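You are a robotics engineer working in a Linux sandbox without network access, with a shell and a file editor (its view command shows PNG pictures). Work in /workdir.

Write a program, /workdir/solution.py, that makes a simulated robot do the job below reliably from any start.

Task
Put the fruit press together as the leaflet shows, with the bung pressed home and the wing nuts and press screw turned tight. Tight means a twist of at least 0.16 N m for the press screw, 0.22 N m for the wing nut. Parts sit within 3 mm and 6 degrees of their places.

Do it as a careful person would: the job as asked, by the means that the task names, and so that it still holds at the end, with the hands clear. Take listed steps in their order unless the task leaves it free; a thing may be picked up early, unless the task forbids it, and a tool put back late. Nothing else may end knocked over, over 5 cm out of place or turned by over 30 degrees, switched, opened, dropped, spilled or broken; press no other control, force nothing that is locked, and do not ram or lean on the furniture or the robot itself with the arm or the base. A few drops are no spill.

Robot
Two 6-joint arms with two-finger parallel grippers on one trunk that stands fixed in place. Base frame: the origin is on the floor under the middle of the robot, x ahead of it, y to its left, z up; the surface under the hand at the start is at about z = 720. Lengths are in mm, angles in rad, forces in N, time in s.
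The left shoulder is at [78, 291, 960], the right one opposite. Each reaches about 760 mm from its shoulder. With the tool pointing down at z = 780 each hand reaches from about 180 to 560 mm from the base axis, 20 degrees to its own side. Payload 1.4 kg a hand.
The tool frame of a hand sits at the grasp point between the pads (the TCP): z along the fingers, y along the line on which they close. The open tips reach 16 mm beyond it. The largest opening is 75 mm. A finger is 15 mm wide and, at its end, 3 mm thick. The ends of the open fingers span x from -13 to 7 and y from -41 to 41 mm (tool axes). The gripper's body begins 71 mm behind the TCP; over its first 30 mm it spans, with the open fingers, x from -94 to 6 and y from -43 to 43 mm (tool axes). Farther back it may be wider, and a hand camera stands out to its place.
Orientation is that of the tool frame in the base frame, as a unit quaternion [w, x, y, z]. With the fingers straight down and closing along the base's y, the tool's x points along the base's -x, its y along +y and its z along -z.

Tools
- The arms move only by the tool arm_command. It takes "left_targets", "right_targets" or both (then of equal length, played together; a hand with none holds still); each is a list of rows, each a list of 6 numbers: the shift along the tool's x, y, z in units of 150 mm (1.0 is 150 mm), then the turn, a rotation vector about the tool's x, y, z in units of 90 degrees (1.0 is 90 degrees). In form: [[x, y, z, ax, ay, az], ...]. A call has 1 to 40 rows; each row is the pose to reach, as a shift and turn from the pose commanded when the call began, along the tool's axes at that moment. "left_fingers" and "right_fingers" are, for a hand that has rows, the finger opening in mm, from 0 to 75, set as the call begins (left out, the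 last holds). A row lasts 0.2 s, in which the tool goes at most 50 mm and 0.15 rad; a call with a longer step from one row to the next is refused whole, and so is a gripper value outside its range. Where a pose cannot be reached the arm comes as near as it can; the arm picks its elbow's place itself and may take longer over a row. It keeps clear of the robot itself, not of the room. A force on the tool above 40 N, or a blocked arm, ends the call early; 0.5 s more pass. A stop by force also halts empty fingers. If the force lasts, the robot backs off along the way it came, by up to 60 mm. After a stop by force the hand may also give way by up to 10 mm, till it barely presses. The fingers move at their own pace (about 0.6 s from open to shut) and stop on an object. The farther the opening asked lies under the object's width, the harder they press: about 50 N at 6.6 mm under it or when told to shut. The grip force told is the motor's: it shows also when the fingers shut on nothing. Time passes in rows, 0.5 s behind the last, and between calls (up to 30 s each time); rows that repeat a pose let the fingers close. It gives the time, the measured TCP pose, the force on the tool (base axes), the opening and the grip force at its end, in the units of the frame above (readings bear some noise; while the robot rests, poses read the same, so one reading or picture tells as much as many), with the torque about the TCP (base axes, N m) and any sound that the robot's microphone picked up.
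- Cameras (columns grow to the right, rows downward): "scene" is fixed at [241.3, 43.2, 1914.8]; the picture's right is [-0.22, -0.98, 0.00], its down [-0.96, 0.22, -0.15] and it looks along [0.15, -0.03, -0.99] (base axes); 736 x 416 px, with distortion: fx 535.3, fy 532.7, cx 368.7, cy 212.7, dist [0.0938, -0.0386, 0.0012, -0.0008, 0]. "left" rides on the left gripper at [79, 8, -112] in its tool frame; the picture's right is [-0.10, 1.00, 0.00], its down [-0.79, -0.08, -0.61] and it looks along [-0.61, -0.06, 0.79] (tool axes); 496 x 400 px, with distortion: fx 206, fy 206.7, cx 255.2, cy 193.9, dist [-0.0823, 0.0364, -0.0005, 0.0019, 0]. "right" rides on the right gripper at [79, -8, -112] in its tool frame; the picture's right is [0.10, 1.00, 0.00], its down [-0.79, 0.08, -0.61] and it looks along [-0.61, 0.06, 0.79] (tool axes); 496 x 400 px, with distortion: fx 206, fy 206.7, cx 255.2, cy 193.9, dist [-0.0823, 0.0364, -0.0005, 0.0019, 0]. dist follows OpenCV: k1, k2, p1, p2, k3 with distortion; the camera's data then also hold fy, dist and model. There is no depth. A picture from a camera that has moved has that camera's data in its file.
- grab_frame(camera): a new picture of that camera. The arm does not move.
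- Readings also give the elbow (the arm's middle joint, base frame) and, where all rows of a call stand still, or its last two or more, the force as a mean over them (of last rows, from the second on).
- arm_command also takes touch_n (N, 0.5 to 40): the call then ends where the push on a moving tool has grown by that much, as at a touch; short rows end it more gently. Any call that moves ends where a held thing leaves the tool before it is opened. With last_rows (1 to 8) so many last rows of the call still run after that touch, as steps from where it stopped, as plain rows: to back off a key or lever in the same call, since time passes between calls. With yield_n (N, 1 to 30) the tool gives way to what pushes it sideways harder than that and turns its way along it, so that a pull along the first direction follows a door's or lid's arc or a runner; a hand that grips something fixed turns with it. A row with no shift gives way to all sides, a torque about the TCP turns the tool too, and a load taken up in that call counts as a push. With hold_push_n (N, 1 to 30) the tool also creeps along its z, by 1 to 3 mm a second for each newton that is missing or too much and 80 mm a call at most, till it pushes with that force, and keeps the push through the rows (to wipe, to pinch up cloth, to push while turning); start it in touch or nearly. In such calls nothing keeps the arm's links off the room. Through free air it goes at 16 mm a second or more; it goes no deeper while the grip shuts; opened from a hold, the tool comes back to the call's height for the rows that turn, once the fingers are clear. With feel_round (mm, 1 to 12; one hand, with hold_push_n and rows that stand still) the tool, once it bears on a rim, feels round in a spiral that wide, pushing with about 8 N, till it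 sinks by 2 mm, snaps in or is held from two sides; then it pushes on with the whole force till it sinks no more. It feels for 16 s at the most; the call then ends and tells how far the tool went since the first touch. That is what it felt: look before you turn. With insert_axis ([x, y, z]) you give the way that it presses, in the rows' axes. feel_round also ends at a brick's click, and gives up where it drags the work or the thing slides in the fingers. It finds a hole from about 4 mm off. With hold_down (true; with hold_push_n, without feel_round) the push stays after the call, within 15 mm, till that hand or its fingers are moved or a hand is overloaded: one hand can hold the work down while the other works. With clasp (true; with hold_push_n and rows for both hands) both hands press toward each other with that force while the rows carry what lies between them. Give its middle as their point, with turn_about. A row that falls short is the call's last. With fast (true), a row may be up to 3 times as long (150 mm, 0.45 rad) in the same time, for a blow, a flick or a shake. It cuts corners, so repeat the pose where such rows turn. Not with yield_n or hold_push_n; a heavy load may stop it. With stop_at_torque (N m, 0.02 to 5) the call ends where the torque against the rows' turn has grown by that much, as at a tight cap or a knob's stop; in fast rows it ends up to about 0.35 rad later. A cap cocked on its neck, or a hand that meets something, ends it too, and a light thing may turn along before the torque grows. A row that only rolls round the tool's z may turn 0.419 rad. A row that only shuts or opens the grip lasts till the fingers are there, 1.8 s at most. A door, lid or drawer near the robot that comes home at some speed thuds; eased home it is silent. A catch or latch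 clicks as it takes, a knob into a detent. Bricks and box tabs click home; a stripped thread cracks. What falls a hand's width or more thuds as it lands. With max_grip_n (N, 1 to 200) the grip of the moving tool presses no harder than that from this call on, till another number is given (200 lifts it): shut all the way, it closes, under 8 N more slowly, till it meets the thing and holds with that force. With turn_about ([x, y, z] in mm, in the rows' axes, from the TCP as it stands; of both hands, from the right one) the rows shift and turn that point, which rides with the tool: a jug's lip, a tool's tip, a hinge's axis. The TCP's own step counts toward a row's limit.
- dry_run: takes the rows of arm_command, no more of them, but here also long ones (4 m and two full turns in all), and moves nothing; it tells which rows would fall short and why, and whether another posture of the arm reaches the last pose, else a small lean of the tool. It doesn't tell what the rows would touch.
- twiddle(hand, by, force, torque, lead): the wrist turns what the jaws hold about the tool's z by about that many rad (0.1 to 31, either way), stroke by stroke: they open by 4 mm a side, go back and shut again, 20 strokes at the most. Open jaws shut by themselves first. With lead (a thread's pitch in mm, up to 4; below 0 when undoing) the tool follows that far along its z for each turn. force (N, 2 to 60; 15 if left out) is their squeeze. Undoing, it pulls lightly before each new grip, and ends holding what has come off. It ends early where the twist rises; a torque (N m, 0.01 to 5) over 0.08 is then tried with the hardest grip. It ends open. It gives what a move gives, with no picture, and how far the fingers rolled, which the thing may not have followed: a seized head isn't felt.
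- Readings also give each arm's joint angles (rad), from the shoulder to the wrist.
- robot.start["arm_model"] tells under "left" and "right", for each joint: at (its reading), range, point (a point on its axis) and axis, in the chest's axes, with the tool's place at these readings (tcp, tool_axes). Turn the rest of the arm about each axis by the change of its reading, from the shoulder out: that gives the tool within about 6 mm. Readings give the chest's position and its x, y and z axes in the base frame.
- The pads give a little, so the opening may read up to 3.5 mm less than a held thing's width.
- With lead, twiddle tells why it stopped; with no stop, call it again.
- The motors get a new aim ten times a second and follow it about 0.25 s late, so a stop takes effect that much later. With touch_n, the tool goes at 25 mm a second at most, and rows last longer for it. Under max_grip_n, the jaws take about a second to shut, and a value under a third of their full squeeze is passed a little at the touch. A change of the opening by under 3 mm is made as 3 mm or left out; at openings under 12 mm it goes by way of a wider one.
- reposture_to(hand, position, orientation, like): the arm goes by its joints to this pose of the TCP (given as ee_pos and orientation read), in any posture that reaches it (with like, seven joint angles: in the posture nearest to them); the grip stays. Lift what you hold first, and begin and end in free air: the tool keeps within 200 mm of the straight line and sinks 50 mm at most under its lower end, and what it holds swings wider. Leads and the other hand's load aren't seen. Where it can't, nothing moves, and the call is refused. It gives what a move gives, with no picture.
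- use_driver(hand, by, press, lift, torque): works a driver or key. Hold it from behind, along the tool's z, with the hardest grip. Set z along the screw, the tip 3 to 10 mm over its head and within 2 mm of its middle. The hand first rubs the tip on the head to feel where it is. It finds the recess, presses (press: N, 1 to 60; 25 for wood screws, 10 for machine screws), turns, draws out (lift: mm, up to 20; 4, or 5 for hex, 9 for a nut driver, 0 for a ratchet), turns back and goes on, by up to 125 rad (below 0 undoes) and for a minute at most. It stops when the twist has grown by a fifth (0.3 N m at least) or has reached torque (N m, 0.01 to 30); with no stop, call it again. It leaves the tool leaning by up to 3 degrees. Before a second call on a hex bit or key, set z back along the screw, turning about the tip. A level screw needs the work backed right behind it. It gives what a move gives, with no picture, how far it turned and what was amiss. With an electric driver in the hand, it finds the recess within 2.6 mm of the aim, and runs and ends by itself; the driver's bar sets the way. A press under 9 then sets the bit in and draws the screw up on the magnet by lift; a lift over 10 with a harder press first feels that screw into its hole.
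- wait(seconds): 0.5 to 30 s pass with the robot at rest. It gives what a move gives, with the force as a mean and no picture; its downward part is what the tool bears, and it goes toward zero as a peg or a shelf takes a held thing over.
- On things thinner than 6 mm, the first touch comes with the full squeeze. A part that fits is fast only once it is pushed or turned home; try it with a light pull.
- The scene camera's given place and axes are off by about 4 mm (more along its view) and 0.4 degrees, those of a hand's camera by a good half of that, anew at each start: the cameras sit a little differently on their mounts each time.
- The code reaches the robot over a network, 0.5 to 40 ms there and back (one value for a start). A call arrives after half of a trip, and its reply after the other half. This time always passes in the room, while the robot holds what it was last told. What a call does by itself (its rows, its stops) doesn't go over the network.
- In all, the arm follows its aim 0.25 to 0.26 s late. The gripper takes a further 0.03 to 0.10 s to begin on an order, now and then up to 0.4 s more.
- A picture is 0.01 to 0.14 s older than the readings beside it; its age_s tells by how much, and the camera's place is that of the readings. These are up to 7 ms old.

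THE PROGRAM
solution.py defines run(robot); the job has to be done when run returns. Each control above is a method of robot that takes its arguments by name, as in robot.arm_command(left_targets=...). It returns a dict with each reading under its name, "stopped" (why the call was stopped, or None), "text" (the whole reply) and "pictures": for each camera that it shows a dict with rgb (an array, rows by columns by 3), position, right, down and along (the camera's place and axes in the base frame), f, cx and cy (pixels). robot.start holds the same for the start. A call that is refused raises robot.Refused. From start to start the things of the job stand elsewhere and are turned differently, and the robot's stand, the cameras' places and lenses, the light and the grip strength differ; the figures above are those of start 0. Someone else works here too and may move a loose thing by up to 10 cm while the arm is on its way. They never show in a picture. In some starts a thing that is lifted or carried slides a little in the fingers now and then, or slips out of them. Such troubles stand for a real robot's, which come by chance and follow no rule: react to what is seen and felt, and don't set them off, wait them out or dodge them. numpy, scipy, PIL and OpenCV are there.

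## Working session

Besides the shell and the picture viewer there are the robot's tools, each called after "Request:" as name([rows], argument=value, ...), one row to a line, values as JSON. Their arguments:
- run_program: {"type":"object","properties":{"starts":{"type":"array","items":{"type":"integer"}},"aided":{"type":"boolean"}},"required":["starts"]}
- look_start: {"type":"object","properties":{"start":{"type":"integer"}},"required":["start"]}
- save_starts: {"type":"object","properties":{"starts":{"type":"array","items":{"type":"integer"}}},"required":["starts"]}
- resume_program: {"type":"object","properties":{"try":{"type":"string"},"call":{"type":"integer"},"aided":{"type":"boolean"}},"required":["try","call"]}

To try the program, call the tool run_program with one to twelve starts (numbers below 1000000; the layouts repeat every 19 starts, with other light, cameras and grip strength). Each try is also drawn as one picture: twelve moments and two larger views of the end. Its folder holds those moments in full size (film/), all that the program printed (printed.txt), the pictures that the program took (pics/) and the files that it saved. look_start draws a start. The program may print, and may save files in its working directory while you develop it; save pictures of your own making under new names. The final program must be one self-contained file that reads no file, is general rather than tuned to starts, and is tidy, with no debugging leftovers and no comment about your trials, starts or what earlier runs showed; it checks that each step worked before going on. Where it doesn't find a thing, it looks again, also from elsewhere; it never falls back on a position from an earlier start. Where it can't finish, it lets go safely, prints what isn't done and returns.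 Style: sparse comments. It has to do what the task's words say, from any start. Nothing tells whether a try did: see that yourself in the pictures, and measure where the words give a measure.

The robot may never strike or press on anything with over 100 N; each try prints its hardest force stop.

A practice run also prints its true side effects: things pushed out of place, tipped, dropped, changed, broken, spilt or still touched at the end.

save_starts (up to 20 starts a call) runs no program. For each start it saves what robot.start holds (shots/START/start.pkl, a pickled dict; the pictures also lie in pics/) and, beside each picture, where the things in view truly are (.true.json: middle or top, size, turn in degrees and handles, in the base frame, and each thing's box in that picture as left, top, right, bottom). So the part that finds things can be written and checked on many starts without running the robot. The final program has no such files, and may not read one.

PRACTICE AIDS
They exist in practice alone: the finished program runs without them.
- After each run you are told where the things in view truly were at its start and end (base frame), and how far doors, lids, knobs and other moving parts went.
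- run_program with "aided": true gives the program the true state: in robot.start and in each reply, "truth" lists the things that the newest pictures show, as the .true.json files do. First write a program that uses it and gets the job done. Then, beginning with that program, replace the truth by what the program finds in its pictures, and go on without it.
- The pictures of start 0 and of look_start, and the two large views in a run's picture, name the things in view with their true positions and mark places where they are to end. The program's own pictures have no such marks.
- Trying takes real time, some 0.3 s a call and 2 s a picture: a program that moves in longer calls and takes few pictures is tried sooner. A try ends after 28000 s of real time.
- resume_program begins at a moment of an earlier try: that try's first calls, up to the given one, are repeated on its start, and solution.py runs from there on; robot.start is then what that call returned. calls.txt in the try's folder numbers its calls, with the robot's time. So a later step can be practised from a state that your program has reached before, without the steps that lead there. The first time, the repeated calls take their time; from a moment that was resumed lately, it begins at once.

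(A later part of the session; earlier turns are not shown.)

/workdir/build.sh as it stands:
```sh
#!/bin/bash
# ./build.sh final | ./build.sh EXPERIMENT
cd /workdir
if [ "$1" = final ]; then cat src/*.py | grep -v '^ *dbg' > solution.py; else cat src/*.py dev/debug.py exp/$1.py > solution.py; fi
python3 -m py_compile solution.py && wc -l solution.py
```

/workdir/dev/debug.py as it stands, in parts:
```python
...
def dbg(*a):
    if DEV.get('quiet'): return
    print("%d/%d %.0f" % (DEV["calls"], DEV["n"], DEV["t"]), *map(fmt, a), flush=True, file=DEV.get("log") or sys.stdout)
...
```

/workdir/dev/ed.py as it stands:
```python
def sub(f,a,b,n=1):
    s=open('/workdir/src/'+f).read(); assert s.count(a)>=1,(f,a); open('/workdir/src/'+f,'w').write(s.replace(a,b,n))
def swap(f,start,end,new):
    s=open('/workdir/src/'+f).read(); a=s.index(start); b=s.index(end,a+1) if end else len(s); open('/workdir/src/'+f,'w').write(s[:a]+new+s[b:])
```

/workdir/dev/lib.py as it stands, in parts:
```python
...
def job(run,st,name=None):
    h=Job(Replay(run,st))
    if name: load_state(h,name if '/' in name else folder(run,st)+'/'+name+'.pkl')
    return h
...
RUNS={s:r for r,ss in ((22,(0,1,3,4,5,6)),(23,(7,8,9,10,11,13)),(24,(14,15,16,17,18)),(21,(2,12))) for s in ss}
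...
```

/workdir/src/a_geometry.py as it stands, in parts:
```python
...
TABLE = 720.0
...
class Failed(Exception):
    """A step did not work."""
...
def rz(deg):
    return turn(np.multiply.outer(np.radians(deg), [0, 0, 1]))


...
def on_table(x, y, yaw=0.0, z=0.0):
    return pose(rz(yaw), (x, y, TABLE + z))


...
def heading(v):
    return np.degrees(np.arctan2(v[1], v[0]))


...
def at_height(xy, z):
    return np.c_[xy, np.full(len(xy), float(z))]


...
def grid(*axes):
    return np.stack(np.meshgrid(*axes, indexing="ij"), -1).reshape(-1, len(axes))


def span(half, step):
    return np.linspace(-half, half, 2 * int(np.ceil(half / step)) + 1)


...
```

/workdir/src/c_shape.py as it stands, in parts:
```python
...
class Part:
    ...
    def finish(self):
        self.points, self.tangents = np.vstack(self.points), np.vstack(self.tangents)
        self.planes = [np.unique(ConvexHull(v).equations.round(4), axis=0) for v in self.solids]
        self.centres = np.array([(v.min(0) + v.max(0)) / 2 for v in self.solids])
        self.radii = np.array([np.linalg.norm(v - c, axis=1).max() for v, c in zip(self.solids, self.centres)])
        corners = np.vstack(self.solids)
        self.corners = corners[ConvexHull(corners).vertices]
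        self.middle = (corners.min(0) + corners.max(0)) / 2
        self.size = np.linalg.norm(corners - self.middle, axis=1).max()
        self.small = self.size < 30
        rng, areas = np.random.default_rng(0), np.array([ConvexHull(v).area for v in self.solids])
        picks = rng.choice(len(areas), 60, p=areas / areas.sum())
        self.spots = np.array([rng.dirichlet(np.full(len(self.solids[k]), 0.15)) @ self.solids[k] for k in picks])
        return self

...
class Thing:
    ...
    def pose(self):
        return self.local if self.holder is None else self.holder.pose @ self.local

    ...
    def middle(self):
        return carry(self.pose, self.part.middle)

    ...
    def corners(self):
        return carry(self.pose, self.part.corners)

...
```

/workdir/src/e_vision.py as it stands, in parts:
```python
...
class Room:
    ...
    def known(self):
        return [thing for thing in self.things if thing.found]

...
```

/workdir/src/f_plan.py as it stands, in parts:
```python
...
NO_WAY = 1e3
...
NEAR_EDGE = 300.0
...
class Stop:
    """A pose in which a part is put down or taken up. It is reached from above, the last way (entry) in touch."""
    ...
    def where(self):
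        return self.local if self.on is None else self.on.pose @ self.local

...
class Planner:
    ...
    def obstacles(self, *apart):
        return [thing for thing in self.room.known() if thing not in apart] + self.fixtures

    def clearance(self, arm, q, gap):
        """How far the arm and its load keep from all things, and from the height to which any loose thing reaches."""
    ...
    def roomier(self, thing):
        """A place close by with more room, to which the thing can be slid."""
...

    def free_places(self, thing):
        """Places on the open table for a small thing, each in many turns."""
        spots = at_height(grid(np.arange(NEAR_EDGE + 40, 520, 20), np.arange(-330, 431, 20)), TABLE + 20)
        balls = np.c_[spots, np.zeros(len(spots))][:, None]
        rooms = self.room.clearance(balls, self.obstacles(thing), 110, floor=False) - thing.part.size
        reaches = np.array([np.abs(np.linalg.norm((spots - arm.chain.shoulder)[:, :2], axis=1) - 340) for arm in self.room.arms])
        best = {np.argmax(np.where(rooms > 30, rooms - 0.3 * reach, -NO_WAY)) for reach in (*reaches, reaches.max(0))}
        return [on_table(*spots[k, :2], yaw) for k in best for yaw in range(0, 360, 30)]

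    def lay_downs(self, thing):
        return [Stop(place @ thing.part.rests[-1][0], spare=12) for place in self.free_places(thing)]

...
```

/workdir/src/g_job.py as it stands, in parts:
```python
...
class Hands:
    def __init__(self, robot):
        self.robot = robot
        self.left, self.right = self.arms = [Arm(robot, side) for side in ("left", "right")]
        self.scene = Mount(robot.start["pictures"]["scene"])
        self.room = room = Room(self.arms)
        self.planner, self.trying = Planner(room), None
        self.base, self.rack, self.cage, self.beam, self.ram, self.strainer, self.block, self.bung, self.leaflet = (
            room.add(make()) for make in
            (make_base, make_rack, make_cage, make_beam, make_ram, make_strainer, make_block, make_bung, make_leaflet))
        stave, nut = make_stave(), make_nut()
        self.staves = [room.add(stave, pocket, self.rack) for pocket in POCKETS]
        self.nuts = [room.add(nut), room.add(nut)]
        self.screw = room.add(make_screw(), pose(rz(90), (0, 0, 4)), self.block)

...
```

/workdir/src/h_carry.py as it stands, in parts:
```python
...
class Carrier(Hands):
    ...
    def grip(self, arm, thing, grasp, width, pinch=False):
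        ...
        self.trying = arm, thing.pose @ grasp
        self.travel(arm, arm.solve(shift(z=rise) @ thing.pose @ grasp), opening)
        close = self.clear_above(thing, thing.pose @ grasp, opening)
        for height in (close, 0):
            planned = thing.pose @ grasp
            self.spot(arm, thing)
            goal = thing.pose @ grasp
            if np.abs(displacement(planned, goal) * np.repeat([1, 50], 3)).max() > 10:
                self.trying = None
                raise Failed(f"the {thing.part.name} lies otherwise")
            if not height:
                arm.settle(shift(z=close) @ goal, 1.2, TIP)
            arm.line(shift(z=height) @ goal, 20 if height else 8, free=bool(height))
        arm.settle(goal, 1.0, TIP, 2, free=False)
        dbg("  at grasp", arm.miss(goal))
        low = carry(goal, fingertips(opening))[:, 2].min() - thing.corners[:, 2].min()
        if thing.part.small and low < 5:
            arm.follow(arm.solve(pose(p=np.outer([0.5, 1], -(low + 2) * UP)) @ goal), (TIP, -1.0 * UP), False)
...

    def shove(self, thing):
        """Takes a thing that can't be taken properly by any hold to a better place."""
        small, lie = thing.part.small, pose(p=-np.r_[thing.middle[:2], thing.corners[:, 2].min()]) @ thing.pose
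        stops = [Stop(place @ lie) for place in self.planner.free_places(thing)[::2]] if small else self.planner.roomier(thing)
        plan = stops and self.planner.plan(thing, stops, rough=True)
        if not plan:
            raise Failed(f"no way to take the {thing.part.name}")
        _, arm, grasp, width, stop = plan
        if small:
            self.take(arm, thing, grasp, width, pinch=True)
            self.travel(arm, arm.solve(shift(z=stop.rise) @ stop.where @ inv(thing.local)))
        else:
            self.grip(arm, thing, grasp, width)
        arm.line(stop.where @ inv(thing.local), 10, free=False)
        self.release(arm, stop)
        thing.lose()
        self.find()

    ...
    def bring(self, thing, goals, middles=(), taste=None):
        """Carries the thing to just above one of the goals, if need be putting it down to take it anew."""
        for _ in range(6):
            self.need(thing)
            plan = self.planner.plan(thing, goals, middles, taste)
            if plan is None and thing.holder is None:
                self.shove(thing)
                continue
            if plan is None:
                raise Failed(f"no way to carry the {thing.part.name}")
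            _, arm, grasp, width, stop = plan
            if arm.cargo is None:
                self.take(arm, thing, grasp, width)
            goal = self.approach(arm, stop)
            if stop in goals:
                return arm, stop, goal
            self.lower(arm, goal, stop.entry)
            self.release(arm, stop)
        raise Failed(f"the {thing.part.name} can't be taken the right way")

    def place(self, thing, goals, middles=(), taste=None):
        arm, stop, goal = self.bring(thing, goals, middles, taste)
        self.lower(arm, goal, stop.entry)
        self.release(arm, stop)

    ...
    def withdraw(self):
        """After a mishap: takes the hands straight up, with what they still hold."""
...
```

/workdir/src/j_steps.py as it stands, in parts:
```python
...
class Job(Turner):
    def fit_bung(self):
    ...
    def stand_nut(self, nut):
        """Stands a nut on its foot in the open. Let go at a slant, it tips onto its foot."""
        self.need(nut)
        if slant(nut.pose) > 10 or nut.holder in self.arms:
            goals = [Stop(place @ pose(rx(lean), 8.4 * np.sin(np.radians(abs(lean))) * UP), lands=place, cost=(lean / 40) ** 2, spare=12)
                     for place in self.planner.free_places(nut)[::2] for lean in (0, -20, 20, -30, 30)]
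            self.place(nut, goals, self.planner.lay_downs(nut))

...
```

```bash
cd /workdir && PYTHONPATH=dev python3 - <<'EOF'
from ed import *
swap('f_plan.py','    def free_places(self, thing):','    def lay_downs','''    def free_places(self, thing, turns=range(0, 360, 30), keep_off=()):
        """For each turn, the places on the open table that suit the one arm, the other and both."""
        spots = at_height(grid(np.arange(NEAR_EDGE + 20, 520, 20), np.arange(-330, 471, 20)), TABLE + 20)
        reaches = np.array([np.abs(np.linalg.norm((spots - arm.chain.shoulder)[:, :2], axis=1) - 340) for arm in self.room.arms])
        footprint, places = at_height(grid(*(span(half, 30) for half in thing.part.halves[:2])), 0), []
        for yaw in turns:
            points = spots[:, None] + footprint @ rz(yaw).T
            rooms = self.room.clearance(np.dstack([points, 0 * points[..., 0]]), self.obstacles(thing), 95, floor=False)
            usable = (rooms > 25) & (points[..., 0].min(1) > NEAR_EDGE)
            for point in keep_off:
                usable &= np.linalg.norm((points - point)[..., :2], axis=2).min(1) > 170
            best = {np.argmax(np.where(usable, rooms - 0.3 * reach, -NO_WAY)) for reach in (*reaches, reaches.max(0))}
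            places += [on_table(*spots[k, :2], yaw) for k in best if usable[k]]
        return places

    def set_downs(self, thing, keep_off=()):
        """Free places for the thing, lying as it does now."""
        lie = pose(rz(-heading(thing.pose[:3, 0]))) @ pose(p=-np.r_[thing.middle[:2], thing.corners[:, 2].min()]) @ thing.pose
        return [Stop(place @ lie) for place in self.free_places(thing, range(0, 360, 45), keep_off)]

''')
sub('c_shape.py','''        self.middle = (corners.min(0) + corners.max(0)) / 2
''','''        self.middle, self.halves = (corners.min(0) + corners.max(0)) / 2, np.ptp(corners, axis=0) / 2
''')
swap('h_carry.py','    def shove(self, thing):','        _, arm, grasp, width, stop = plan','''    def make_way(self, thing, plan, goal):
        """Sets aside a loose part without which the plan can be made. Tells whether there was one."""
        places = {other: other.local for other in self.room.known()
                  if other.holder is None and other.part.holds and other is not thing and other not in self.waiting}
        for other in places:
            other.local = None
        if plan():
            for other in sorted(places, key=lambda other: -other.part.size):
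                other.local = places[other]
                other.local = other.local if plan() else None
        blockers = [other for other in places if other.local is None] if plan() else []
        for other in places:
            other.local = places[other]
        if blockers:
            dbg("MAKE WAY", blockers[0])
            self.waiting.append(thing)
            self.place(blockers[0], self.planner.set_downs(blockers[0], [thing.middle, goal.where[:3, 3]]))
            self.waiting.pop()
        return bool(blockers)

    def shove(self, thing):
        """Takes a thing that can't be taken properly by any hold to a better place."""
        small = thing.part.small
        stops = self.planner.set_downs(thing) if small else self.planner.roomier(thing)
        plan = stops and self.planner.plan(thing, stops, rough=True)
        if not plan:
            if stops and self.make_way(thing, lambda: self.planner.plan(thing, stops, rough=True), stops[0]):
                return
            raise Failed(f"no way to take the {thing.part.name}")
''')
sub('h_carry.py','''                self.shove(thing)
                continue''','''                if not self.make_way(thing, lambda: self.planner.plan(thing, goals, middles, taste), goals[0]):
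                    self.shove(thing)
                continue''')
sub('h_carry.py','''                self.trying = None
                self.withdraw()''','''                self.trying, self.waiting = None, []
                self.withdraw()''')
sub('g_job.py','self.planner, self.trying = Planner(room), None','self.planner, self.trying, self.waiting = Planner(room), None, []')
sub('j_steps.py','self.planner.free_places(nut)[::2]','self.planner.free_places(nut, range(0, 360, 45))')
EOF
cat dev/p10.py; cat > dev/t22.py <<'EOF'
from lib import *
class Stopper(Exception): pass
for st in range(19):
    h=job(RUNS[st],st,'survey'); t0=time.time(); print('==',st)
    def take(*a,**k): raise Stopper
    h.take=h.grip=take
    try: h.fit_bung()
    except Stopper: pass
    except Failed as e: print('FAILED',e)
    print('   %.1f s'%(time.time()-t0))
EOF
cd dev; python3 t22.py | cut -c1-150
```

```text
from lib import *
CASES=[(0,'n0'),(0,'n1'),(3,'n0'),(4,'b'),(5,'n0'),(5,'n1'),(8,'b'),(8,'n0'),(9,'b'),(9,'n0'),(12,'b'),(12,'n1'),(13,'b'),(13,'n1'),(14,'n1'),(16,'n0'),(17,'b'),(18,'b'),(18,'n1')]
class Got(BaseException): pass
for st,w in CASES[int(sys.argv[1])::2]:
    h=job(RUNS[st],st,'survey' if st!=17 else 'strainer'); t=h.bung if w=='b' else h.nuts[int(w[1])]
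    if w!='b': keep=h.beam.pose; assemble(h); h.beam.put(keep)
    else: h.strainer.put(on_table(384,477))
    def take(arm,thing,grasp,width,pinch=False):
        M=thing.pose@grasp; print(st,w,'pinch' if pinch else 'proper',arm.side,tilt_of(M),'lean %.0f w %.0f'%(np.degrees(np.arcsin(M[2,1])),width),DEV['log'].getvalue().split('\n')[-2].split()[-24:][:0],[l.split(' carries')[0].split()[-1] for l in DEV['log'].getvalue().split('\n') if 'plan' in l],'%.1fs'%(time.time()-t0),flush=True); raise Got
    h.take=take; DEV['log']=io.StringIO(); t0=time.time()
    try: h.fit_bung() if w=='b' else h.stand_nut(t)
    except Got: pass
    except Failed as e: print(st,w,e,'%.1fs'%(time.time()-t0))
== 0
25/11 39 plan bung 6.54 carries 2 left tilts (hd -66 tilt 40) (hd -30 tilt 40) width 18 to [333.7 462.1 729.0 yaw 150.0 slant 90.0]
   1.8 s
== 1
25/11 38 plan bung 7.31 carries 2 right tilts (hd 17 tilt 25) (hd 60 tilt 25) width 18 to [327.9 3.7 729.0 yaw -120.0 slant 90.0]
   1.0 s
== 2
25/11 40 plan bung 9.32 carries 3 right tilts (hd -67 tilt -5) (hd 60 tilt -5) width 18 to [332.1 -163.7 729.0 yaw 60.0 slant 90.0]
   1.9 s
== 3
25/11 39 plan bung 7.45 carries 2 right tilts (hd 76 tilt 40) (hd -60 tilt 40) width 18 to [392.1 -316.3 729.0 yaw -60.0 slant 90.0]
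   1.7 s
== 4
25/11 40 plan bung 3.32 carries 1 right tilts (hd 15 tilt 30) (hd 50 tilt 30) width 19.97 to [308.8 -221.2 729.0 yaw 45.0 slant 90.0]
   3.8 s
== 5
25/11 38 plan bung 6.21 carries 2 right tilts (hd 27 tilt -0) (hd -60 tilt -0) width 18 to [327.9 -183.7 729.0 yaw 120.0 slant 90.0]
   2.1 s
== 6
25/11 39 plan bung 6.45 carries 2 right tilts (hd -62 tilt -0) (hd 90 tilt -0) width 18 to [400.0 -265.8 729.0 yaw 90.0 slant 90.0]
   1.2 s
== 7
25/11 39 plan bung 6.80 carries 2 right tilts (hd -52 tilt -5) (hd 120 tilt -5) width 18 to [312.1 -16.3 729.0 yaw -60.0 slant 90.0]
   1.7 s
== 8
25/11 39 plan bung 2.75 carries 1 left tilts (hd -135 tilt -0) (hd 63 tilt -0) width 34.30 to [411.2 218.8 729.0 yaw 135.0 slant 90.0]
   4.1 s
== 9
25/11 39 plan bung 4.68 carries 1 right tilts (hd -90 tilt -10) (hd 89 tilt -10) width 18.57 to [420.0 -214.2 729.0 yaw -90.0 slant 90.0]
   3.5 s
== 10
25/11 38 plan bung 4.02 carries 1 right tilts (hd 138 tilt -30) (hd -2 tilt 60) width 18 to [416.9 61.7 738.6 yaw -2.0 slant 0.0]
   0.4 s
== 11
25/11 39 plan bung 6.75 carries 2 right tilts (hd 109 tilt 10) (hd -30 tilt 10) width 18 to [333.7 -137.9 729.0 yaw 150.0 slant 90.0]
   1.8 s
== 12
25/11 40 plan bung 3.31 carries 1 right tilts (hd 45 tilt 55) (hd -44 tilt 55) width 18.32 to [391.2 -201.2 729.0 yaw 135.0 slant 90.0]
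   2.0 s
== 13
25/11 40 plan bung 4.05 carries 1 right tilts (hd 22 tilt 35) (hd 7 tilt 35) width 20.65 to [335.8 -110.0 729.0 yaw -180.0 slant 90.0]
   2.1 s
== 14
25/11 39 plan bung 5.03 carries 1 right tilts (hd 64 tilt -25) (hd 0 tilt 65) width 18 to [413.3 13.1 739.0 yaw 0.3 slant 0.0]
   1.2 s
== 15
25/11 41 plan bung 7.87 carries 2 left tilts (hd -3 tilt 45) (hd 60 tilt 45) width 18 to [372.1 196.3 729.0 yaw 60.0 slant 90.0]
   1.8 s
== 16
25/11 40 plan bung 7.22 carries 2 right tilts (hd -9 tilt 10) (hd 120 tilt 10) width 18 to [372.1 -56.3 729.0 yaw -60.0 slant 90.0]
   2.0 s
== 17
FAILED the bung was not found
   0.0 s
== 18
25/11 38 plan bung 3.88 carries 1 right tilts (hd -38 tilt 10) (hd 30 tilt 10) width 28.17 to [304.2 30.0 729.0 yaw 0.0 slant 90.0]
   3.5 s
```

```bash
cd /workdir && ./build.sh e9
```

```text
2410 solution.py
```

Request:
run_program(starts=[1,2,6,7])

```text
start 1: the program ran to its end; ended at 1368 s after 854 calls; force stops 0; side effects: none; picture: runs/043_start1/film.png
truly, at the start (base frame, mm): strainer disc middle [347.0, 308.0, 730.0], turned 49.0 degrees; basket cage middle [499.0, 201.0, 756.0], turned -90.0 degrees; stave middle [496.0, -232.0, 773.0], turned 0.0 degrees; stave middle [496.0, -274.0, 773.0], turned 0.0 degrees; stave middle [496.0, -316.0, 773.0], turned 0.0 degrees; stave middle [496.0, -358.0, 773.0], turned 0.0 degrees; stave middle [540.0, -232.0, 773.0], turned 0.0 degrees; stave middle [540.0, -274.0, 773.0], turned 0.0 degrees; stave middle [540.0, -316.0, 773.0], turned 0.0 degrees; stave middle [540.0, -358.0, 773.0], turned 0.0 degrees; stave middle [584.0, -232.0, 773.0], turned 0.0 degrees; stave middle [584.0, -274.0, 773.0], turned 0.0 degrees; stave middle [584.0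, -316.0, 773.0], turned 0.0 degrees; stave middle [584.0, -358.0, 773.0], turned 0.0 degrees; press ram middle [335.0, 114.0, 764.0], turned -90.0 degrees; cross beam middle [409.0, -171.0, 733.0], turned -65.0 degrees
truly, at the end (base frame, mm): strainer disc middle [495.0, -40.0, 756.0], turned 51.0 degrees; basket cage middle [495.0, -40.0, 782.0], turned -90.0 degrees; stave middle [496.0, -232.0, 773.0], turned 0.0 degrees; stave middle [496.0, -274.0, 773.0], turned 0.0 degrees; stave middle [496.0, -316.0, 773.0], turned 0.0 degrees; stave middle [496.0, -358.0, 773.0], turned 0.0 degrees; stave middle [540.0, -232.0, 773.0], turned 0.0 degrees; stave middle [540.0, -274.0, 773.0], turned 0.0 degrees; stave middle [540.0, -316.0, 773.0], turned 0.0 degrees; stave middle [540.0, -358.0, 773.0], turned 0.0 degrees; stave middle [584.0, -232.0, 773.0], turned 0.0 degrees; stave middle [584.0, -274.0, 773.0], turned 0.0 degrees; stave middle [584.0, -316.0, 773.0], turned 0.0 degrees; stave middle [584.0, -358.0, 773.0], turned 0.0 degrees; press ram middle [494.0, -41.0, 810.0], turned -92.0 degrees; cross beam middle [495.0, -41.0, 887.0], turned 90.0 degrees
done

start 2: the program ran to its end; ended at 1364 s after 805 calls; force stops 1, the hardest at 40 N; side effects: none; picture: runs/043_start2/film.png
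truly, at the start (base frame, mm): strainer disc middle [354.0, 331.0, 730.0], turned -166.0 degrees; basket cage middle [514.0, 386.0, 756.0], turned -174.0 degrees; stave middle [496.0, -132.0, 773.0], turned 0.0 degrees; stave middle [496.0, -174.0, 773.0], turned 0.0 degrees; stave middle [496.0, -216.0, 773.0], turned 0.0 degrees; stave middle [496.0, -258.0, 773.0], turned 0.0 degrees; stave middle [540.0, -132.0, 773.0], turned 0.0 degrees; stave middle [540.0, -174.0, 773.0], turned 0.0 degrees; stave middle [540.0, -216.0, 773.0], turned 0.0 degrees; stave middle [540.0, -258.0, 773.0], turned 0.0 degrees; stave middle [584.0, -132.0, 773.0], turned 0.0 degrees; stave middle [584.0, -174.0, 773.0], turned 0.0 degrees; stave middle [584.0, -216.0, 773.0], turned 0.0 degrees; stave middle [584.0, -258.0, 773.0], turned 0.0 degrees; press ram middle [403.0, 135.0, 764.0], turned 87.0 degrees; cross beam middle [283.0, 48.0, 733.0], turned -88.0 degrees
truly, at the end (base frame, mm): strainer disc middle [495.0, 61.0, 756.0], turned 75.0 degrees; basket cage middle [495.0, 60.0, 782.0], turned -90.0 degrees; stave middle [496.0, -132.0, 773.0], turned 0.0 degrees; stave middle [496.0, -174.0, 773.0], turned 0.0 degrees; stave middle [496.0, -216.0, 773.0], turned 0.0 degrees; stave middle [496.0, -258.0, 773.0], turned 0.0 degrees; stave middle [540.0, -132.0, 773.0], turned 0.0 degrees; stave middle [540.0, -174.0, 773.0], turned 0.0 degrees; stave middle [540.0, -216.0, 773.0], turned 0.0 degrees; stave middle [540.0, -258.0, 773.0], turned 0.0 degrees; stave middle [584.0, -132.0, 773.0], turned 0.0 degrees; stave middle [584.0, -174.0, 773.0], turned 0.0 degrees; stave middle [584.0, -216.0, 773.0], turned 0.0 degrees; stave middle [584.0, -258.0, 773.0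], turned 0.0 degrees; press ram middle [495.0, 61.0, 810.0], turned 86.0 degrees; cross beam middle [496.0, 60.0, 887.0], turned -90.0 degrees
done

start 6: the program ran to its end; ended at 1760 s after 1086 calls; force stops 0; side effects: none; picture: runs/043_start6/film.png
truly, at the start (base frame, mm): strainer disc middle [378.0, 423.0, 730.0], turned 137.0 degrees; basket cage middle [536.0, 230.0, 756.0], turned 7.0 degrees; stave middle [496.0, -182.0, 773.0], turned 0.0 degrees; stave middle [496.0, -224.0, 773.0], turned 0.0 degrees; stave middle [496.0, -266.0, 773.0], turned 0.0 degrees; stave middle [496.0, -308.0, 773.0], turned 0.0 degrees; stave middle [540.0, -182.0, 773.0], turned 0.0 degrees; stave middle [540.0, -224.0, 773.0], turned 0.0 degrees; stave middle [540.0, -266.0, 773.0], turned 0.0 degrees; stave middle [540.0, -308.0, 773.0], turned 0.0 degrees; stave middle [584.0, -182.0, 773.0], turned 0.0 degrees; stave middle [584.0, -224.0, 773.0], turned 0.0 degrees; stave middle [584.0, -266.0, 773.0], turned 0.0 degrees; stave middle [584.0, -308.0, 773.0], turned 0.0 degrees; press ram middle [372.0, 222.0, 764.0], turned -110.0 degrees; cross beam middle [322.0, -2.0, 733.0], turned -76.0 degrees
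truly, at the end (base frame, mm): strainer disc middle [495.0, 10.0, 756.0], turned 139.0 degrees; basket cage middle [495.0, 11.0, 782.0], turned -90.0 degrees; stave middle [496.0, -182.0, 773.0], turned 0.0 degrees; stave middle [496.0, -224.0, 773.0], turned 0.0 degrees; stave middle [496.0, -266.0, 773.0], turned 0.0 degrees; stave middle [496.0, -308.0, 773.0], turned 0.0 degrees; stave middle [540.0, -182.0, 773.0], turned 0.0 degrees; stave middle [540.0, -224.0, 773.0], turned 0.0 degrees; stave middle [540.0, -266.0, 773.0], turned 0.0 degrees; stave middle [540.0, -308.0, 773.0], turned 0.0 degrees; stave middle [584.0, -182.0, 773.0], turned 0.0 degrees; stave middle [584.0, -224.0, 773.0], turned 0.0 degrees; stave middle [584.0, -266.0, 773.0], turned 0.0 degrees; stave middle [584.0, -308.0, 773.0], turned 0.0 degrees; press ram middle [495.0, 9.0, 810.0], turned -111.0 degrees; cross beam middle [495.0, 9.0, 887.0], turned -90.0 degrees
done

start 7: the program ran to its end; ended at 1295 s after 807 calls; force stops 0; side effects: none; picture: runs/043_start7/film.png
truly, at the start (base frame, mm): strainer disc middle [360.0, 425.0, 730.0], turned 169.0 degrees; basket cage middle [525.0, 307.0, 756.0], turned 66.0 degrees; stave middle [496.0, -132.0, 773.0], turned 0.0 degrees; stave middle [496.0, -174.0, 773.0], turned 0.0 degrees; stave middle [496.0, -216.0, 773.0], turned 0.0 degrees; stave middle [496.0, -258.0, 773.0], turned 0.0 degrees; stave middle [540.0, -132.0, 773.0], turned 0.0 degrees; stave middle [540.0, -174.0, 773.0], turned 0.0 degrees; stave middle [540.0, -216.0, 773.0], turned 0.0 degrees; stave middle [540.0, -258.0, 773.0], turned 0.0 degrees; stave middle [584.0, -132.0, 773.0], turned 0.0 degrees; stave middle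 [584.0, -174.0, 773.0], turned 0.0 degrees; stave middle [584.0, -216.0, 773.0], turned 0.0 degrees; stave middle [584.0, -258.0, 773.0], turned 0.0 degrees; press ram middle [329.0, 251.0, 764.0], turned -89.0 degrees; cross beam middle [373.0, 54.0, 733.0], turned -68.0 degrees
truly, at the end (base frame, mm): strainer disc middle [495.0, 60.0, 756.0], turned 169.0 degrees; basket cage middle [495.0, 60.0, 782.0], turned 90.0 degrees; stave middle [496.0, -132.0, 773.0], turned 0.0 degrees; stave middle [496.0, -174.0, 773.0], turned 0.0 degrees; stave middle [496.0, -216.0, 773.0], turned 0.0 degrees; stave middle [496.0, -258.0, 773.0], turned 0.0 degrees; stave middle [540.0, -132.0, 773.0], turned 0.0 degrees; stave middle [540.0, -174.0, 773.0], turned 0.0 degrees; stave middle [540.0, -216.0, 773.0], turned 0.0 degrees; stave middle [540.0, -258.0, 773.0], turned 0.0 degrees; stave middle [584.0, -132.0, 773.0], turned 0.0 degrees; stave middle [584.0, -174.0, 773.0], turned 0.0 degrees; stave middle [584.0, -216.0, 773.0], turned 0.0 degrees; stave middle [584.0, -258.0, 773.0], turned 0.0 degrees; press ram middle [496.0, 60.0, 810.0], turned -91.0 degrees; cross beam middle [495.0, 59.0, 887.0], turned -90.0 degrees
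done
```

```bash
cd /workdir; for s in 1 2 6 7; do echo "== $s"; grep 'plan\|FAILED\|SAVE\|STOPPED\|SOUND\|MAKE' runs/043_start$s/log.txt | cut -c1-130 | sed 's/carries/c/; s/tilts//; s/width.*//' ; done
```

```text
== 1
25/11 38 plan bung 7.33 c 2 right  (hd 17 tilt 25) (hd 60 tilt 25) 
46/14 89 plan bung 4.45 c 1 left  (hd -120 tilt -25) (hd 0 tilt 65) 
79/18 152 SOUND [('heard', 'snap')]
85/19 160 SAVE 0 bung
85/19 160 plan strainer disc 2.82 c 1 left  (hd -62 tilt 30) (hd -60 tilt 30) 
108/24 194 SAVE 1 strainer disc
108/24 194 plan basket cage 2.00 c 1 left  (hd -75 tilt 25) (hd -75 tilt 25) 
131/29 228 SAVE 2 basket cage
131/29 228 plan press ram 2.00 c 1 left  (hd -58 tilt 35) (hd -60 tilt 35) 
156/35 262 SAVE 15 press ram
156/35 262 plan wing nut 3.16 c 1 right  (hd 61 tilt -15) (hd 45 tilt 55) 
174/38 295 SAVE 16 cross beam
174/38 295 plan wing nut 3.11 c 1 right  (hd 22 tilt 50) (hd 47 tilt 50) 
194/42 340 plan wing nut 2.02 c 1 left  (hd 53 tilt -0) (hd 3 tilt -0) 
212/46 378 plan wing nut 3.17 c 1 left  (hd -62 tilt -20) (hd -90 tilt 50) 
214/47 384 FAILED the wing nut lies otherwise
214/47 384 plan wing nut 3.72 c 1 left  (hd -71 tilt -20) (hd -76 tilt 51) 
216/48 386 FAILED the wing nut lies otherwise
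216/48 386 plan wing nut 3.75 c 1 left  (hd -67 tilt -20) (hd -104 tilt 51) 
230/51 408 STOPPED stopped in row 13 (left hand): the held thing left the tool; the commanded pose is now the measured one []
231/51 409 FAILED the arm was stopped
235/53 415 SAVE 17 cross beam
235/53 415 plan cross beam 2.53 c 1 right  (hd -65 tilt 35) (hd 90 tilt 35) 
264/58 462 SAVE 18 cross beam
264/58 462 plan wing nut 2.21 c 1 left  (hd 45 tilt 30) (hd -75 tilt 30) 
517/88 851 SAVE 19 wing nuts
517/88 851 plan wing nut 2.22 c 1 right  (hd -9 tilt 20) (hd 45 tilt 20) 
794/123 1276 SAVE 20 wing nuts
794/123 1276 plan press screw 2.00 c 1 right  (hd -90 tilt 30) (hd 30 tilt 30) 
853/131 1364 SAVE 21 press screw
== 2
25/11 40 plan bung 9.32 c 3 right  (hd -66 tilt -0) (hd 60 tilt -0) 
42/14 90 plan bung 6.82 c 2 left  (hd -120 tilt 25) (hd -30 tilt 25) 
63/17 131 plan bung 3.91 c 1 left  (hd 150 tilt -30) (hd -0 tilt 60) 
94/21 190 SOUND [('heard', 'snap')]
100/22 198 SAVE 0 bung
100/22 198 plan strainer disc 2.77 c 1 left  (hd 104 tilt 10) (hd -15 tilt 10) 
123/27 235 SAVE 1 strainer disc
123/27 235 plan basket cage 2.00 c 1 left  (hd -39 tilt 35) (hd 45 tilt 35) 
144/32 268 SAVE 2 basket cage
144/32 268 plan press ram 2.00 c 1 left  (hd -59 tilt 25) (hd -60 tilt 25) 
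174/38 310 SAVE 15 press ram
174/38 310 plan wing nut 4.23 c 1 right  (hd -31 tilt 35) (hd 90 tilt -25) 
194/41 346 SAVE 16 cross beam
194/41 346 plan wing nut 6.47 c 2 left  (hd 21 tilt 45) (hd 60 tilt 45) 
215/44 385 plan wing nut 3.02 c 1 left  (hd 60 tilt -15) (hd -45 tilt 55) 
219/46 391 FAILED the wing nut lies otherwise
220/46 394 plan wing nut 3.69 c 1 left  (hd 60 tilt -20) (hd -76 tilt 51) 
222/47 396 FAILED the wing nut lies otherwise
222/47 396 plan wing nut 3.02 c 1 left  (hd 62 tilt -15) (hd -45 tilt 55) 
226/49 400 FAILED the wing nut lies otherwise
227/49 403 plan wing nut 3.68 c 1 left  (hd 60 tilt -20) (hd -76 tilt 51) 
244/52 432 SAVE 17 cross beam
244/52 432 plan cross beam 2.50 c 1 left  (hd -88 tilt 35) (hd -90 tilt 35) 
265/57 461 SAVE 18 cross beam
265/57 461 plan wing nut 2.21 c 1 left  (hd -90 tilt 20) (hd -75 tilt 20) 
275/59 473 STOPPED stopped in row 2 (left hand): the force on the tool passed its limit at 40 N (the readings are from after the s
276/59 474 FAILED the arm was stopped
277/59 477 plan wing nut 2.86 c 1 right  (hd 66 tilt 45) (hd 60 tilt 45) 
280/60 486 FAILED the wing nut lies otherwise
280/60 486 plan wing nut 2.19 c 1 left  (hd -64 tilt 40) (hd -90 tilt 40) 
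283/61 496 FAILED the wing nut lies otherwise
283/61 496 plan wing nut 2.19 c 1 left  (hd -51 tilt 40) (hd -90 tilt 40) 
442/80 789 SAVE 19 wing nuts
442/80 789 plan wing nut 2.27 c 1 left  (hd -90 tilt 45) (hd -90 tilt 45) 
746/113 1256 SAVE 20 wing nuts
746/113 1256 plan press screw 2.06 c 1 right  (hd 90 tilt 40) (hd 30 tilt 40) 
804/121 1360 SAVE 21 press screw
== 6
25/11 39 plan bung 6.43 c 2 right  (hd -61 tilt -0) (hd 90 tilt -0) 
42/14 86 plan bung 3.93 c 1 right  (hd 90 tilt -25) (hd 0 tilt 65) 
69/18 135 SOUND [('heard', 'snap')]
75/19 143 SAVE 0 bung
75/19 143 plan strainer disc 2.82 c 1 left  (hd -62 tilt 20) (hd -60 tilt 20) 
102/24 185 SAVE 1 strainer disc
102/24 185 plan basket cage 2.00 c 1 left  (hd 22 tilt 20) (hd -75 tilt 20) 
125/29 224 SAVE 2 basket cage
125/29 224 plan press ram 2.00 c 1 left  (hd -55 tilt 25) (hd -60 tilt 25) 
155/35 263 FAILED the press ram is not seated
155/35 263 plan press ram 2.00 c 1 left  (hd -45 tilt 41) (hd -45 tilt 40) 
182/41 299 FAILED the press ram is not seated
182/41 299 plan press ram 2.00 c 1 left  (hd -30 tilt 26) (hd -30 tilt 25) 
211/47 335 SAVE 15 press ram
211/47 335 plan wing nut 3.30 c 1 right  (hd -0 tilt 35) (hd 135 tilt -35) 
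229/50 370 SAVE 16 cross beam
229/50 370 plan wing nut 4.27 c 1 right  (hd 94 tilt 35) (hd 135 tilt -25) 
246/53 398 SAVE 17 cross beam
246/53 398 plan cross beam 2.50 c 1 left  (hd -76 tilt 35) (hd -90 tilt 35) 
274/58 446 SAVE 18 cross beam
274/58 446 plan wing nut 2.26 c 1 right  (hd -45 tilt 45) (hd 75 tilt 45) 
277/59 454 FAILED the wing nut is not where it was
284/64 462 plan wing nut 2.28 c 1 left  (hd -49 tilt 30) (hd -90 tilt 30) 
508/91 814 SAVE 19 wing nuts
508/91 814 plan wing nut 2.20 c 1 right  (hd 135 tilt -30) (hd -90 tilt -30) 
511/92 823 FAILED the wing nut is not where it was
514/94 826 plan wing nut 2.21 c 1 right  (hd -43 tilt 30) (hd 75 tilt 30) 
744/124 1187 STOPPED stopped in row 3 (right hand): the held thing left the tool; the commanded pose is now the measured one []
745/124 1188 FAILED the arm was stopped
1015/166 1646 SAVE 20 wing nuts
1015/166 1646 plan press screw 2.20 c 1 right  (hd -90 tilt 35) (hd 30 tilt 35) 
1085/174 1755 SAVE 21 press screw
== 7
25/11 39 plan bung 6.78 c 2 right  (hd -52 tilt -0) (hd 120 tilt -0) 
44/14 95 plan bung 4.16 c 1 right  (hd -60 tilt -30) (hd 0 tilt 60) 
73/18 151 SOUND [('heard', 'snap')]
79/19 159 SAVE 0 bung
79/19 159 plan strainer disc 2.82 c 1 left  (hd -59 tilt 20) (hd -60 tilt 20) 
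102/24 197 SAVE 1 strainer disc
102/24 197 plan basket cage 2.00 c 1 left  (hd 21 tilt 35) (hd 45 tilt 35) 
127/29 232 SAVE 2 basket cage
127/29 232 plan press ram 2.00 c 1 left  (hd -58 tilt 25) (hd -60 tilt 25) 
159/35 276 SAVE 15 press ram
159/35 276 plan wing nut 2.97 c 1 right  (hd 141 tilt -15) (hd -45 tilt 55) 
178/38 314 SAVE 16 cross beam
178/38 314 plan wing nut 5.60 c 2 left  (hd -6 tilt -0) (hd -90 tilt -0) 
197/41 349 plan wing nut 3.09 c 1 left  (hd 90 tilt -20) (hd -45 tilt 50) 
199/42 355 FAILED the wing nut lies otherwise
199/42 355 plan wing nut 3.69 c 1 left  (hd 89 tilt -20) (hd -59 tilt 51) 
218/45 385 SAVE 17 cross beam
218/45 385 plan cross beam 3.79 c 1 left  (hd -68 tilt 50) (hd -90 tilt 50) 
244/50 422 SAVE 18 cross beam
244/50 422 plan wing nut 2.21 c 1 left  (hd -45 tilt 30) (hd -75 tilt 30) 
482/80 777 SAVE 19 wing nuts
482/80 777 plan wing nut 2.19 c 1 right  (hd -45 tilt 35) (hd 90 tilt 35) 
717/109 1134 FAILED the way is out of reach
746/115 1189 SAVE 20 wing nuts
746/115 1189 plan press screw 2.06 c 1 right  (hd 90 tilt 40) (hd 30 tilt 40) 
806/124 1290 SAVE 21 press screw
```

View /workdir/runs/043_start1/film.png

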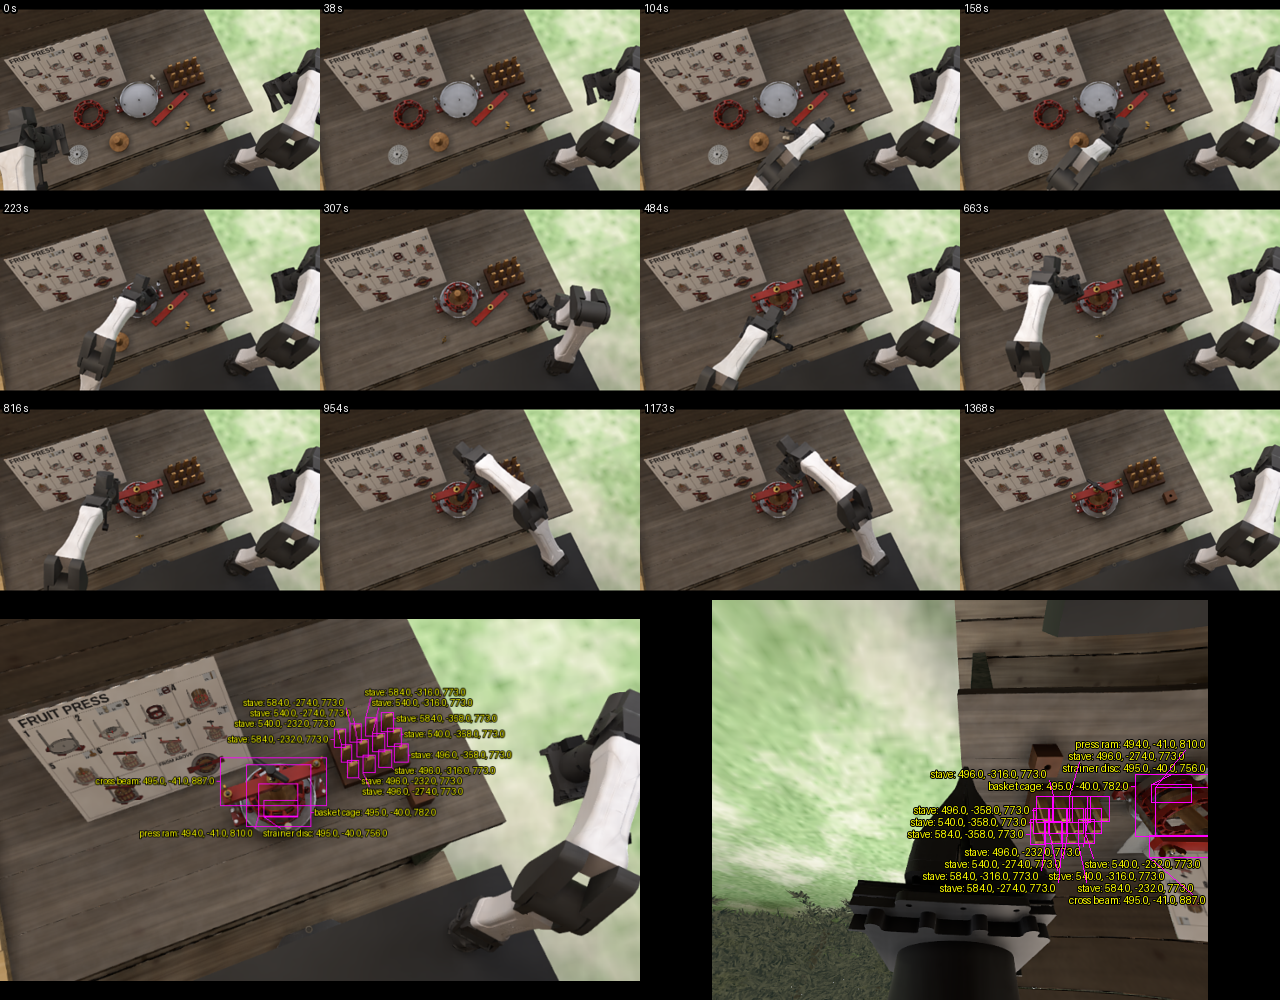

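```bash
cd /workdir && awk '/SAVE 18/{f=1} f' runs/043_start1/log.txt | grep -v 'camera\|weigh\|alike' | cut -c1-150 | awk 'NR<36 || (NR>128 && NR<200)' | cut -d' ' -f2-; echo ....;  awk '/SAVE 20/{f=1} f' runs/043_start1/log.txt | grep -v 'camera\|weigh\|alike' | cut -c1-150| cut -d' ' -f2-
```

```text
462 SAVE 18 cross beam
462 plan wing nut 2.21 carries 1 left tilts (hd 45 tilt 30) (hd -75 tilt 30) width 40.00 to [497.6 60.3 897.0 yaw 15.0 slant 0.0]
471   spot wing nut[338.4 88.7 720.0 yaw 136.4 slant 0.0] 0.47 85 0.35
473   spot wing nut[338.2 89.0 719.9 yaw 139.5 slant 0.0] 0.60 87 0.34
477   at grasp [0.11 0.2  0.55]
478   on table [-0.33  0.68  1.96] 3.57
481   gap 38.90 40.00 [0.4  1.21 1.46]
489   in hand [ 0.13 -0.69  0.44 -0.1  -2.35  0.17] 0.47 0.45 71
490   in hand [ 0.01 -0.18 -0.19  0.2  -2.21 -0.14] 0.47 0.47 71
490   off [ 1.2  -0.08  1.41]
493   settled [ 0.04  0.11 -1.26]
495   down [0.14 0.78 2.73]
503   felt [0.73 0.42 4.49]
507   pushed [-0.16 -0.49  6.78]
509   play [0.93 0.26 0.04]
515   home [-0.11 -0.65  7.74]
519 PLACED wing nut[497.5 60.4 897.1 yaw 14.9 slant 0.2] [ 0.01  0.14  0.16  0.09 -0.23 -0.16] 0.43 85
519 PLACED wing nut[497.5 60.2 907.8 yaw 15.0 slant 0.3] [-0.09  0.02 10.88  0.1  -0.31 -0.04] 0.14 85
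520 STROKE left (hd 15 tilt 30) 16.80
523   gauge wing nut[497.6 60.3 896.7 yaw 14.9 slant 0.0] 0.64 0.18
527   gap 15.80 [1.17 0.93 0.67]
531   twist 112.50 0.05 -0.69 15.80
533 STROKE left (hd -7 tilt 35) 40
536   gauge wing nut[497.6 60.3 896.3 yaw -96.0 slant 0.0] 0.64 0.15
540   gap 38.80 [-0.88 -0.28 -0.76]
543   twist 90.00 0.07 -0.67 38.80
545 STROKE left (hd -5 tilt 30) 16.80
548   gauge wing nut[497.6 60.3 896.3 yaw 173.7 slant 0.0] 0.47 0.24
552   gap 15.80 [ 0.36  1.16 -0.67]
556   twist 90.00 0.07 -0.76 15.80
557 STROKE left (hd -6 tilt 30) 40
561   gauge wing nut[497.6 60.3 895.9 yaw 85.0 slant 0.0] 0.57 0.08
564   gap 38.80 [-1.63 -0.54 -0.89]
567   twist 90.00 0.06 -0.97 38.80
569 STROKE left (hd -4 tilt 40) 16.80
799   twist 24.00 0.08 -0.42 39.00
800   twist 36.00 0.07 -0.33 39.00
801   twist 48.00 0.07 -0.33 39.00
802   twist 60.00 0.08 -0.19 39.00
803   twist 72.00 0.06 -0.25 39.00
804   twist 84.00 0.06 -0.69 39.00
806   twist 96.00 0.04 -0.43 39.00
807   twist 97.50 0.06 -0.12 39.00
808 STROKE left (hd -11 tilt 35) 16.80
812   gauge wing nut[497.6 60.3 890.0 yaw 169.2 slant 0.0] 0.45 0.17
814   gap 15.70 [-1.12 -0.06 -0.82]
816   twist 12.00 0.09 -0.37 15.70
817   twist 24.00 0.10 -0.39 15.70
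818   twist 36.00 0.11 -0.20 15.70
819   twist 48.00 0.12 -0.43 15.70
820   twist 60.00 0.07 -0.51 15.70
821   twist 72.00 0.05 -0.48 15.70
822   twist 84.00 0.08 -0.53 15.70
823   twist 90.00 0.05 -0.21 15.70
826 STROKE left (hd -11 tilt 35) 40
829   gauge wing nut[497.6 60.3 889.6 yaw 80.8 slant 0.0] 0.62 0.04
832   gap 38.80 [-1.27 -0.57 -0.66]
833   twist 12.00 0.08 0.15 38.80
834   twist 24.00 0.07 -0.07 38.80
836   twist 36.00 0.11 -0.04 38.80
837   twist 48.00 0.11 -0.19 38.80
838   twist 60.00 0.11 -0.33 38.80
839   twist 72.00 0.41 -1.19 38.80
840   twist 77.00 0.51 -1.78 38.80
841   twist 82.00 0.53 -2.07 38.80
851   gauge wing nut[497.6 60.3 890.1 yaw 3.5 slant 0.0] 0.41 0.40
851 SAVE 19 wing nuts
851 plan wing nut 2.22 carries 1 right tilts (hd -9 tilt 20) (hd 45 tilt 20) width 40.00 to [497.6 -139.7 897.0 yaw 135.0 slant 0.0]
860   spot wing nut[330.1 17.2 720.0 yaw 81.6 slant 0.0] 0.69 84 0.33
862   spot wing nut[329.5 16.8 720.1 yaw 81.7 slant 0.0] 0.72 83 0.46
867   at grasp [0.22 0.6  1.5 ]
868   on table [0.93 1.48 4.54] 4.25
870   gap 38.90 40.00 [-1.26  1.21  3.98]
876   in hand [ 0.56 -0.23 -0.04  0.19 -1.29 -0.08] 0.68 0.67 69
878   in hand [ 0.41 -0.02 -0.17  0.18 -0.09 -0.13] 0.63 0.64 70
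878   off [0.59 0.26 2.  ]
883   settled [0.67 0.22 2.37]
884   down [-0.56  0.3   3.4 ]
892   felt [-0.29  0.37  5.84]
896   pushed [-0.14  0.42  5.34]
899   play [-0.31  0.36  0.06]
904   home [-0.04  0.41  6.  ]
908 PLACED wing nut[497.6 -139.7 897.3 yaw 135.0 slant 0.3] [ 0.02  0.    0.3  -0.26 -0.03  0.02] 0.63 83
908 PLACED wing nut[497.6 -139.7 901.4 yaw 134.9 slant 0.6] [ 0.02  0.01  4.42  0.31 -0.53 -0.14] 0.29 83
909 STROKE right (hd 45 tilt 20) 40
910   gauge wing nut[497.6 -139.7 897.4 yaw 134.7 slant 0.0] 0.72 0.17
914   gap 38.80 [-0.26  1.05  1.99]
917   twist 97.50 -0.01 -1.09 38.80
919 STROKE right (hd 38 tilt 25) 16.80
923   gauge wing nut[497.6 -139.7 897.2 yaw 38.2 slant 0.0] 0.64 0.52
925   gap 15.80 [-0.43  0.67  1.1 ]
929   twist 97.50 0.05 -0.86 15.80
930 STROKE right (hd 32 tilt 25) 40
934   gauge wing nut[497.6 -139.7 897.1 yaw -57.8 slant 0.0] 0.74 0.07
937   gap 38.80 [-1.06  1.21  0.14]
940   twist 90.00 0.06 -0.90 38.80
942 STROKE right (hd 33 tilt 20) 16.80
946   gauge wing nut[497.6 -139.7 896.7 yaw -147.0 slant 0.0] 0.58 0.30
948   gap 15.80 [-1.75  0.98  0.86]
952   twist 90.00 0.05 -0.96 15.80
954 STROKE right (hd 34 tilt 20) 40
957   gauge wing nut[497.6 -139.7 896.7 yaw 123.5 slant 0.0] 0.67 0.13
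960   gap 38.80 [-0.18  1.23  2.34]
963   twist 90.00 0.05 -0.95 38.80
965 STROKE right (hd 34 tilt 15) 16.80
968   gauge wing nut[497.6 -139.7 896.4 yaw 33.5 slant 0.0] 0.66 0.44
....
1276 SAVE 20 wing nuts
1276 plan press screw 2.00 carries 1 right tilts (hd -90 tilt 30) (hd 30 tilt 30) width 21.60 to [497.6 -39.7 863.5 yaw -150.0 slant 0.0]
1279   spot press screw[392.5 -370.2 723.7 yaw 89.9 slant 0.1] 0.71 73 0.38
1281   spot press screw[392.6 -370.2 723.5 yaw 90.3 slant 0.1] 0.60 71 0.41
1286   at grasp [-1.12  0.17  0.72]
1287   gap 20.80 21.60 [-1.12  0.58  0.62]
1294   in hand [-0.01  0.17 -0.2   0.51 -0.8  -0.18] 0.43 0.47 78
1296   in hand [-0.72 -0.07  0.42  0.09 -0.43  0.16] 0.47 0.51 77
1296   off [-0.76  2.85  4.39]
1301   settled [0.92 0.84 1.49]
1302   down [-0.5   1.48  5.42]
1306   pushed [ 1.11  1.48 17.6 ]
1312   home [ 0.25  0.84 37.63]
1316 PLACED press screw[497.5 -39.7 862.5 yaw -150.2 slant 0.7] [ 0.06 -0.07 -0.92 -0.08 -0.73 -0.26] 0.55 75
1316 PLACED press screw[497.4 -39.7 868.7 yaw -149.2 slant 0.3] [ 0.1  -0.16  5.26 -0.24  0.08  0.78] 0.46 77
1320   gauge press screw[497.6 -39.7 864.8 yaw -149.3 slant 0.0] 0.73 0.16
1320 CRANK right (hd 30 tilt 30) -239.31 10.76
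1326   crank -59.31 9.26 lag 3.47 force 1.21 [-0.34 -3.05 -2.15] 30.97 [4.1 2.8 2.5]
1328   crank 124.15 7.79 lag -3.27 force 1.02 [-3.41  2.04  0.64] 29.55 [-3.7 -2.2 -1.3]
1331   crank -59.11 6.26 lag 3.52 force 1.23 [-0.21 -3.28 -1.85] 30.73 [3.8 2.4 2.2]
1334   crank 124.41 4.79 lag -5.40 force 0.91 [-3.91  0.65  0.92] 30.58 [-3.8 -2.6 -0.9]
1336   crank -60.99 3.24 lag 6.23 force 1.28 [-1.38 -4.25 -2.08] 30.55 [3.5 2.6 2.5]
1339   crank 125.24 1.79 lag 1.04 force 1.35 [-1.27  2.74  3.22] 29.86 [-3.4 -1.6 -1.9]
1343   gauge press screw[497.6 -39.7 854.8 yaw -97.8 slant 0.0] 0.51 0.33
1343 CRANK right (hd 30 tilt 30) -187.76 0.81
1348   crank 152.24 0.64 lag -5.89 force 0.65 [-1.25 -3.24  0.44] 32.36 [-3.3 -1.5 -1.2]
1348   crank 126.35 0.43 lag -8.51 force 0.50 [-4.34 -2.23 -0.83] 32.83 [-2.5 -2.2 -1.8]
1350   crank 97.84 0.19 lag -2.74 force 0.50 [-1.54 -0.51 -0.51] 34.70 [-4.1 -2.1 -1. ]
1350   crank 75.10 -0.00 lag 0.36 force 0.52 [-0.28 -1.93  0.07] 37.10 [-5. -2. -1.]
1351   crank 55.47 -0.16 lag 17.86 force 1.54 [ 8.81 -5.87 -0.12] 36.75 [-6.3 -2.3  0.3]
1352   crank 53.33 -0.18 lag 15.04 force 2.39 [ 7.   -5.59 -0.19] 36.89 [-8.5 -1.5  0.8]
1353   crank 48.37 -0.22 lag 14.37 force 3.21 [ 6.35 -5.55  0.02] 36.55 [-9.8 -0.9 -1.1]
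1354   crank 42.74 -0.27 lag 15.65 force 4.09 [ 6.64 -6.19 -0.17] 36.24 [-10.    1.    0.2]
1355   crank 38.39 -0.31 lag 16.07 force 5.00 [ 6.81 -6.18 -0.03] 35.54 [-8.9  2.2 -0.5]
1356   crank 34.46 -0.34 lag 15.36 force 5.87 [ 6.09 -6.34 -0.21] 35.58 [-11.3   4.5  -0.8]
1357   crank 29.82 -0.38 lag 19.16 force 6.95 [ 7.41 -7.98  0.18] 35.19 [-11.8   4.3   1.5]
1358   crank 28.98 -0.39 lag 18.52 force 7.99 [ 7.19 -7.67  0.21] 34.95 [-7.7  8.6  4.2]
1359   crank 27.50 -0.40 lag 18.73 force 9.05 [ 7.22 -7.78  0.31] 34.77 [-8.1  9.   3.1]
1364   gauge press screw[497.6 -39.7 856.0 yaw 36.9 slant 0.0] 0.45 0.09
1364 SAVE 21 press screw
```

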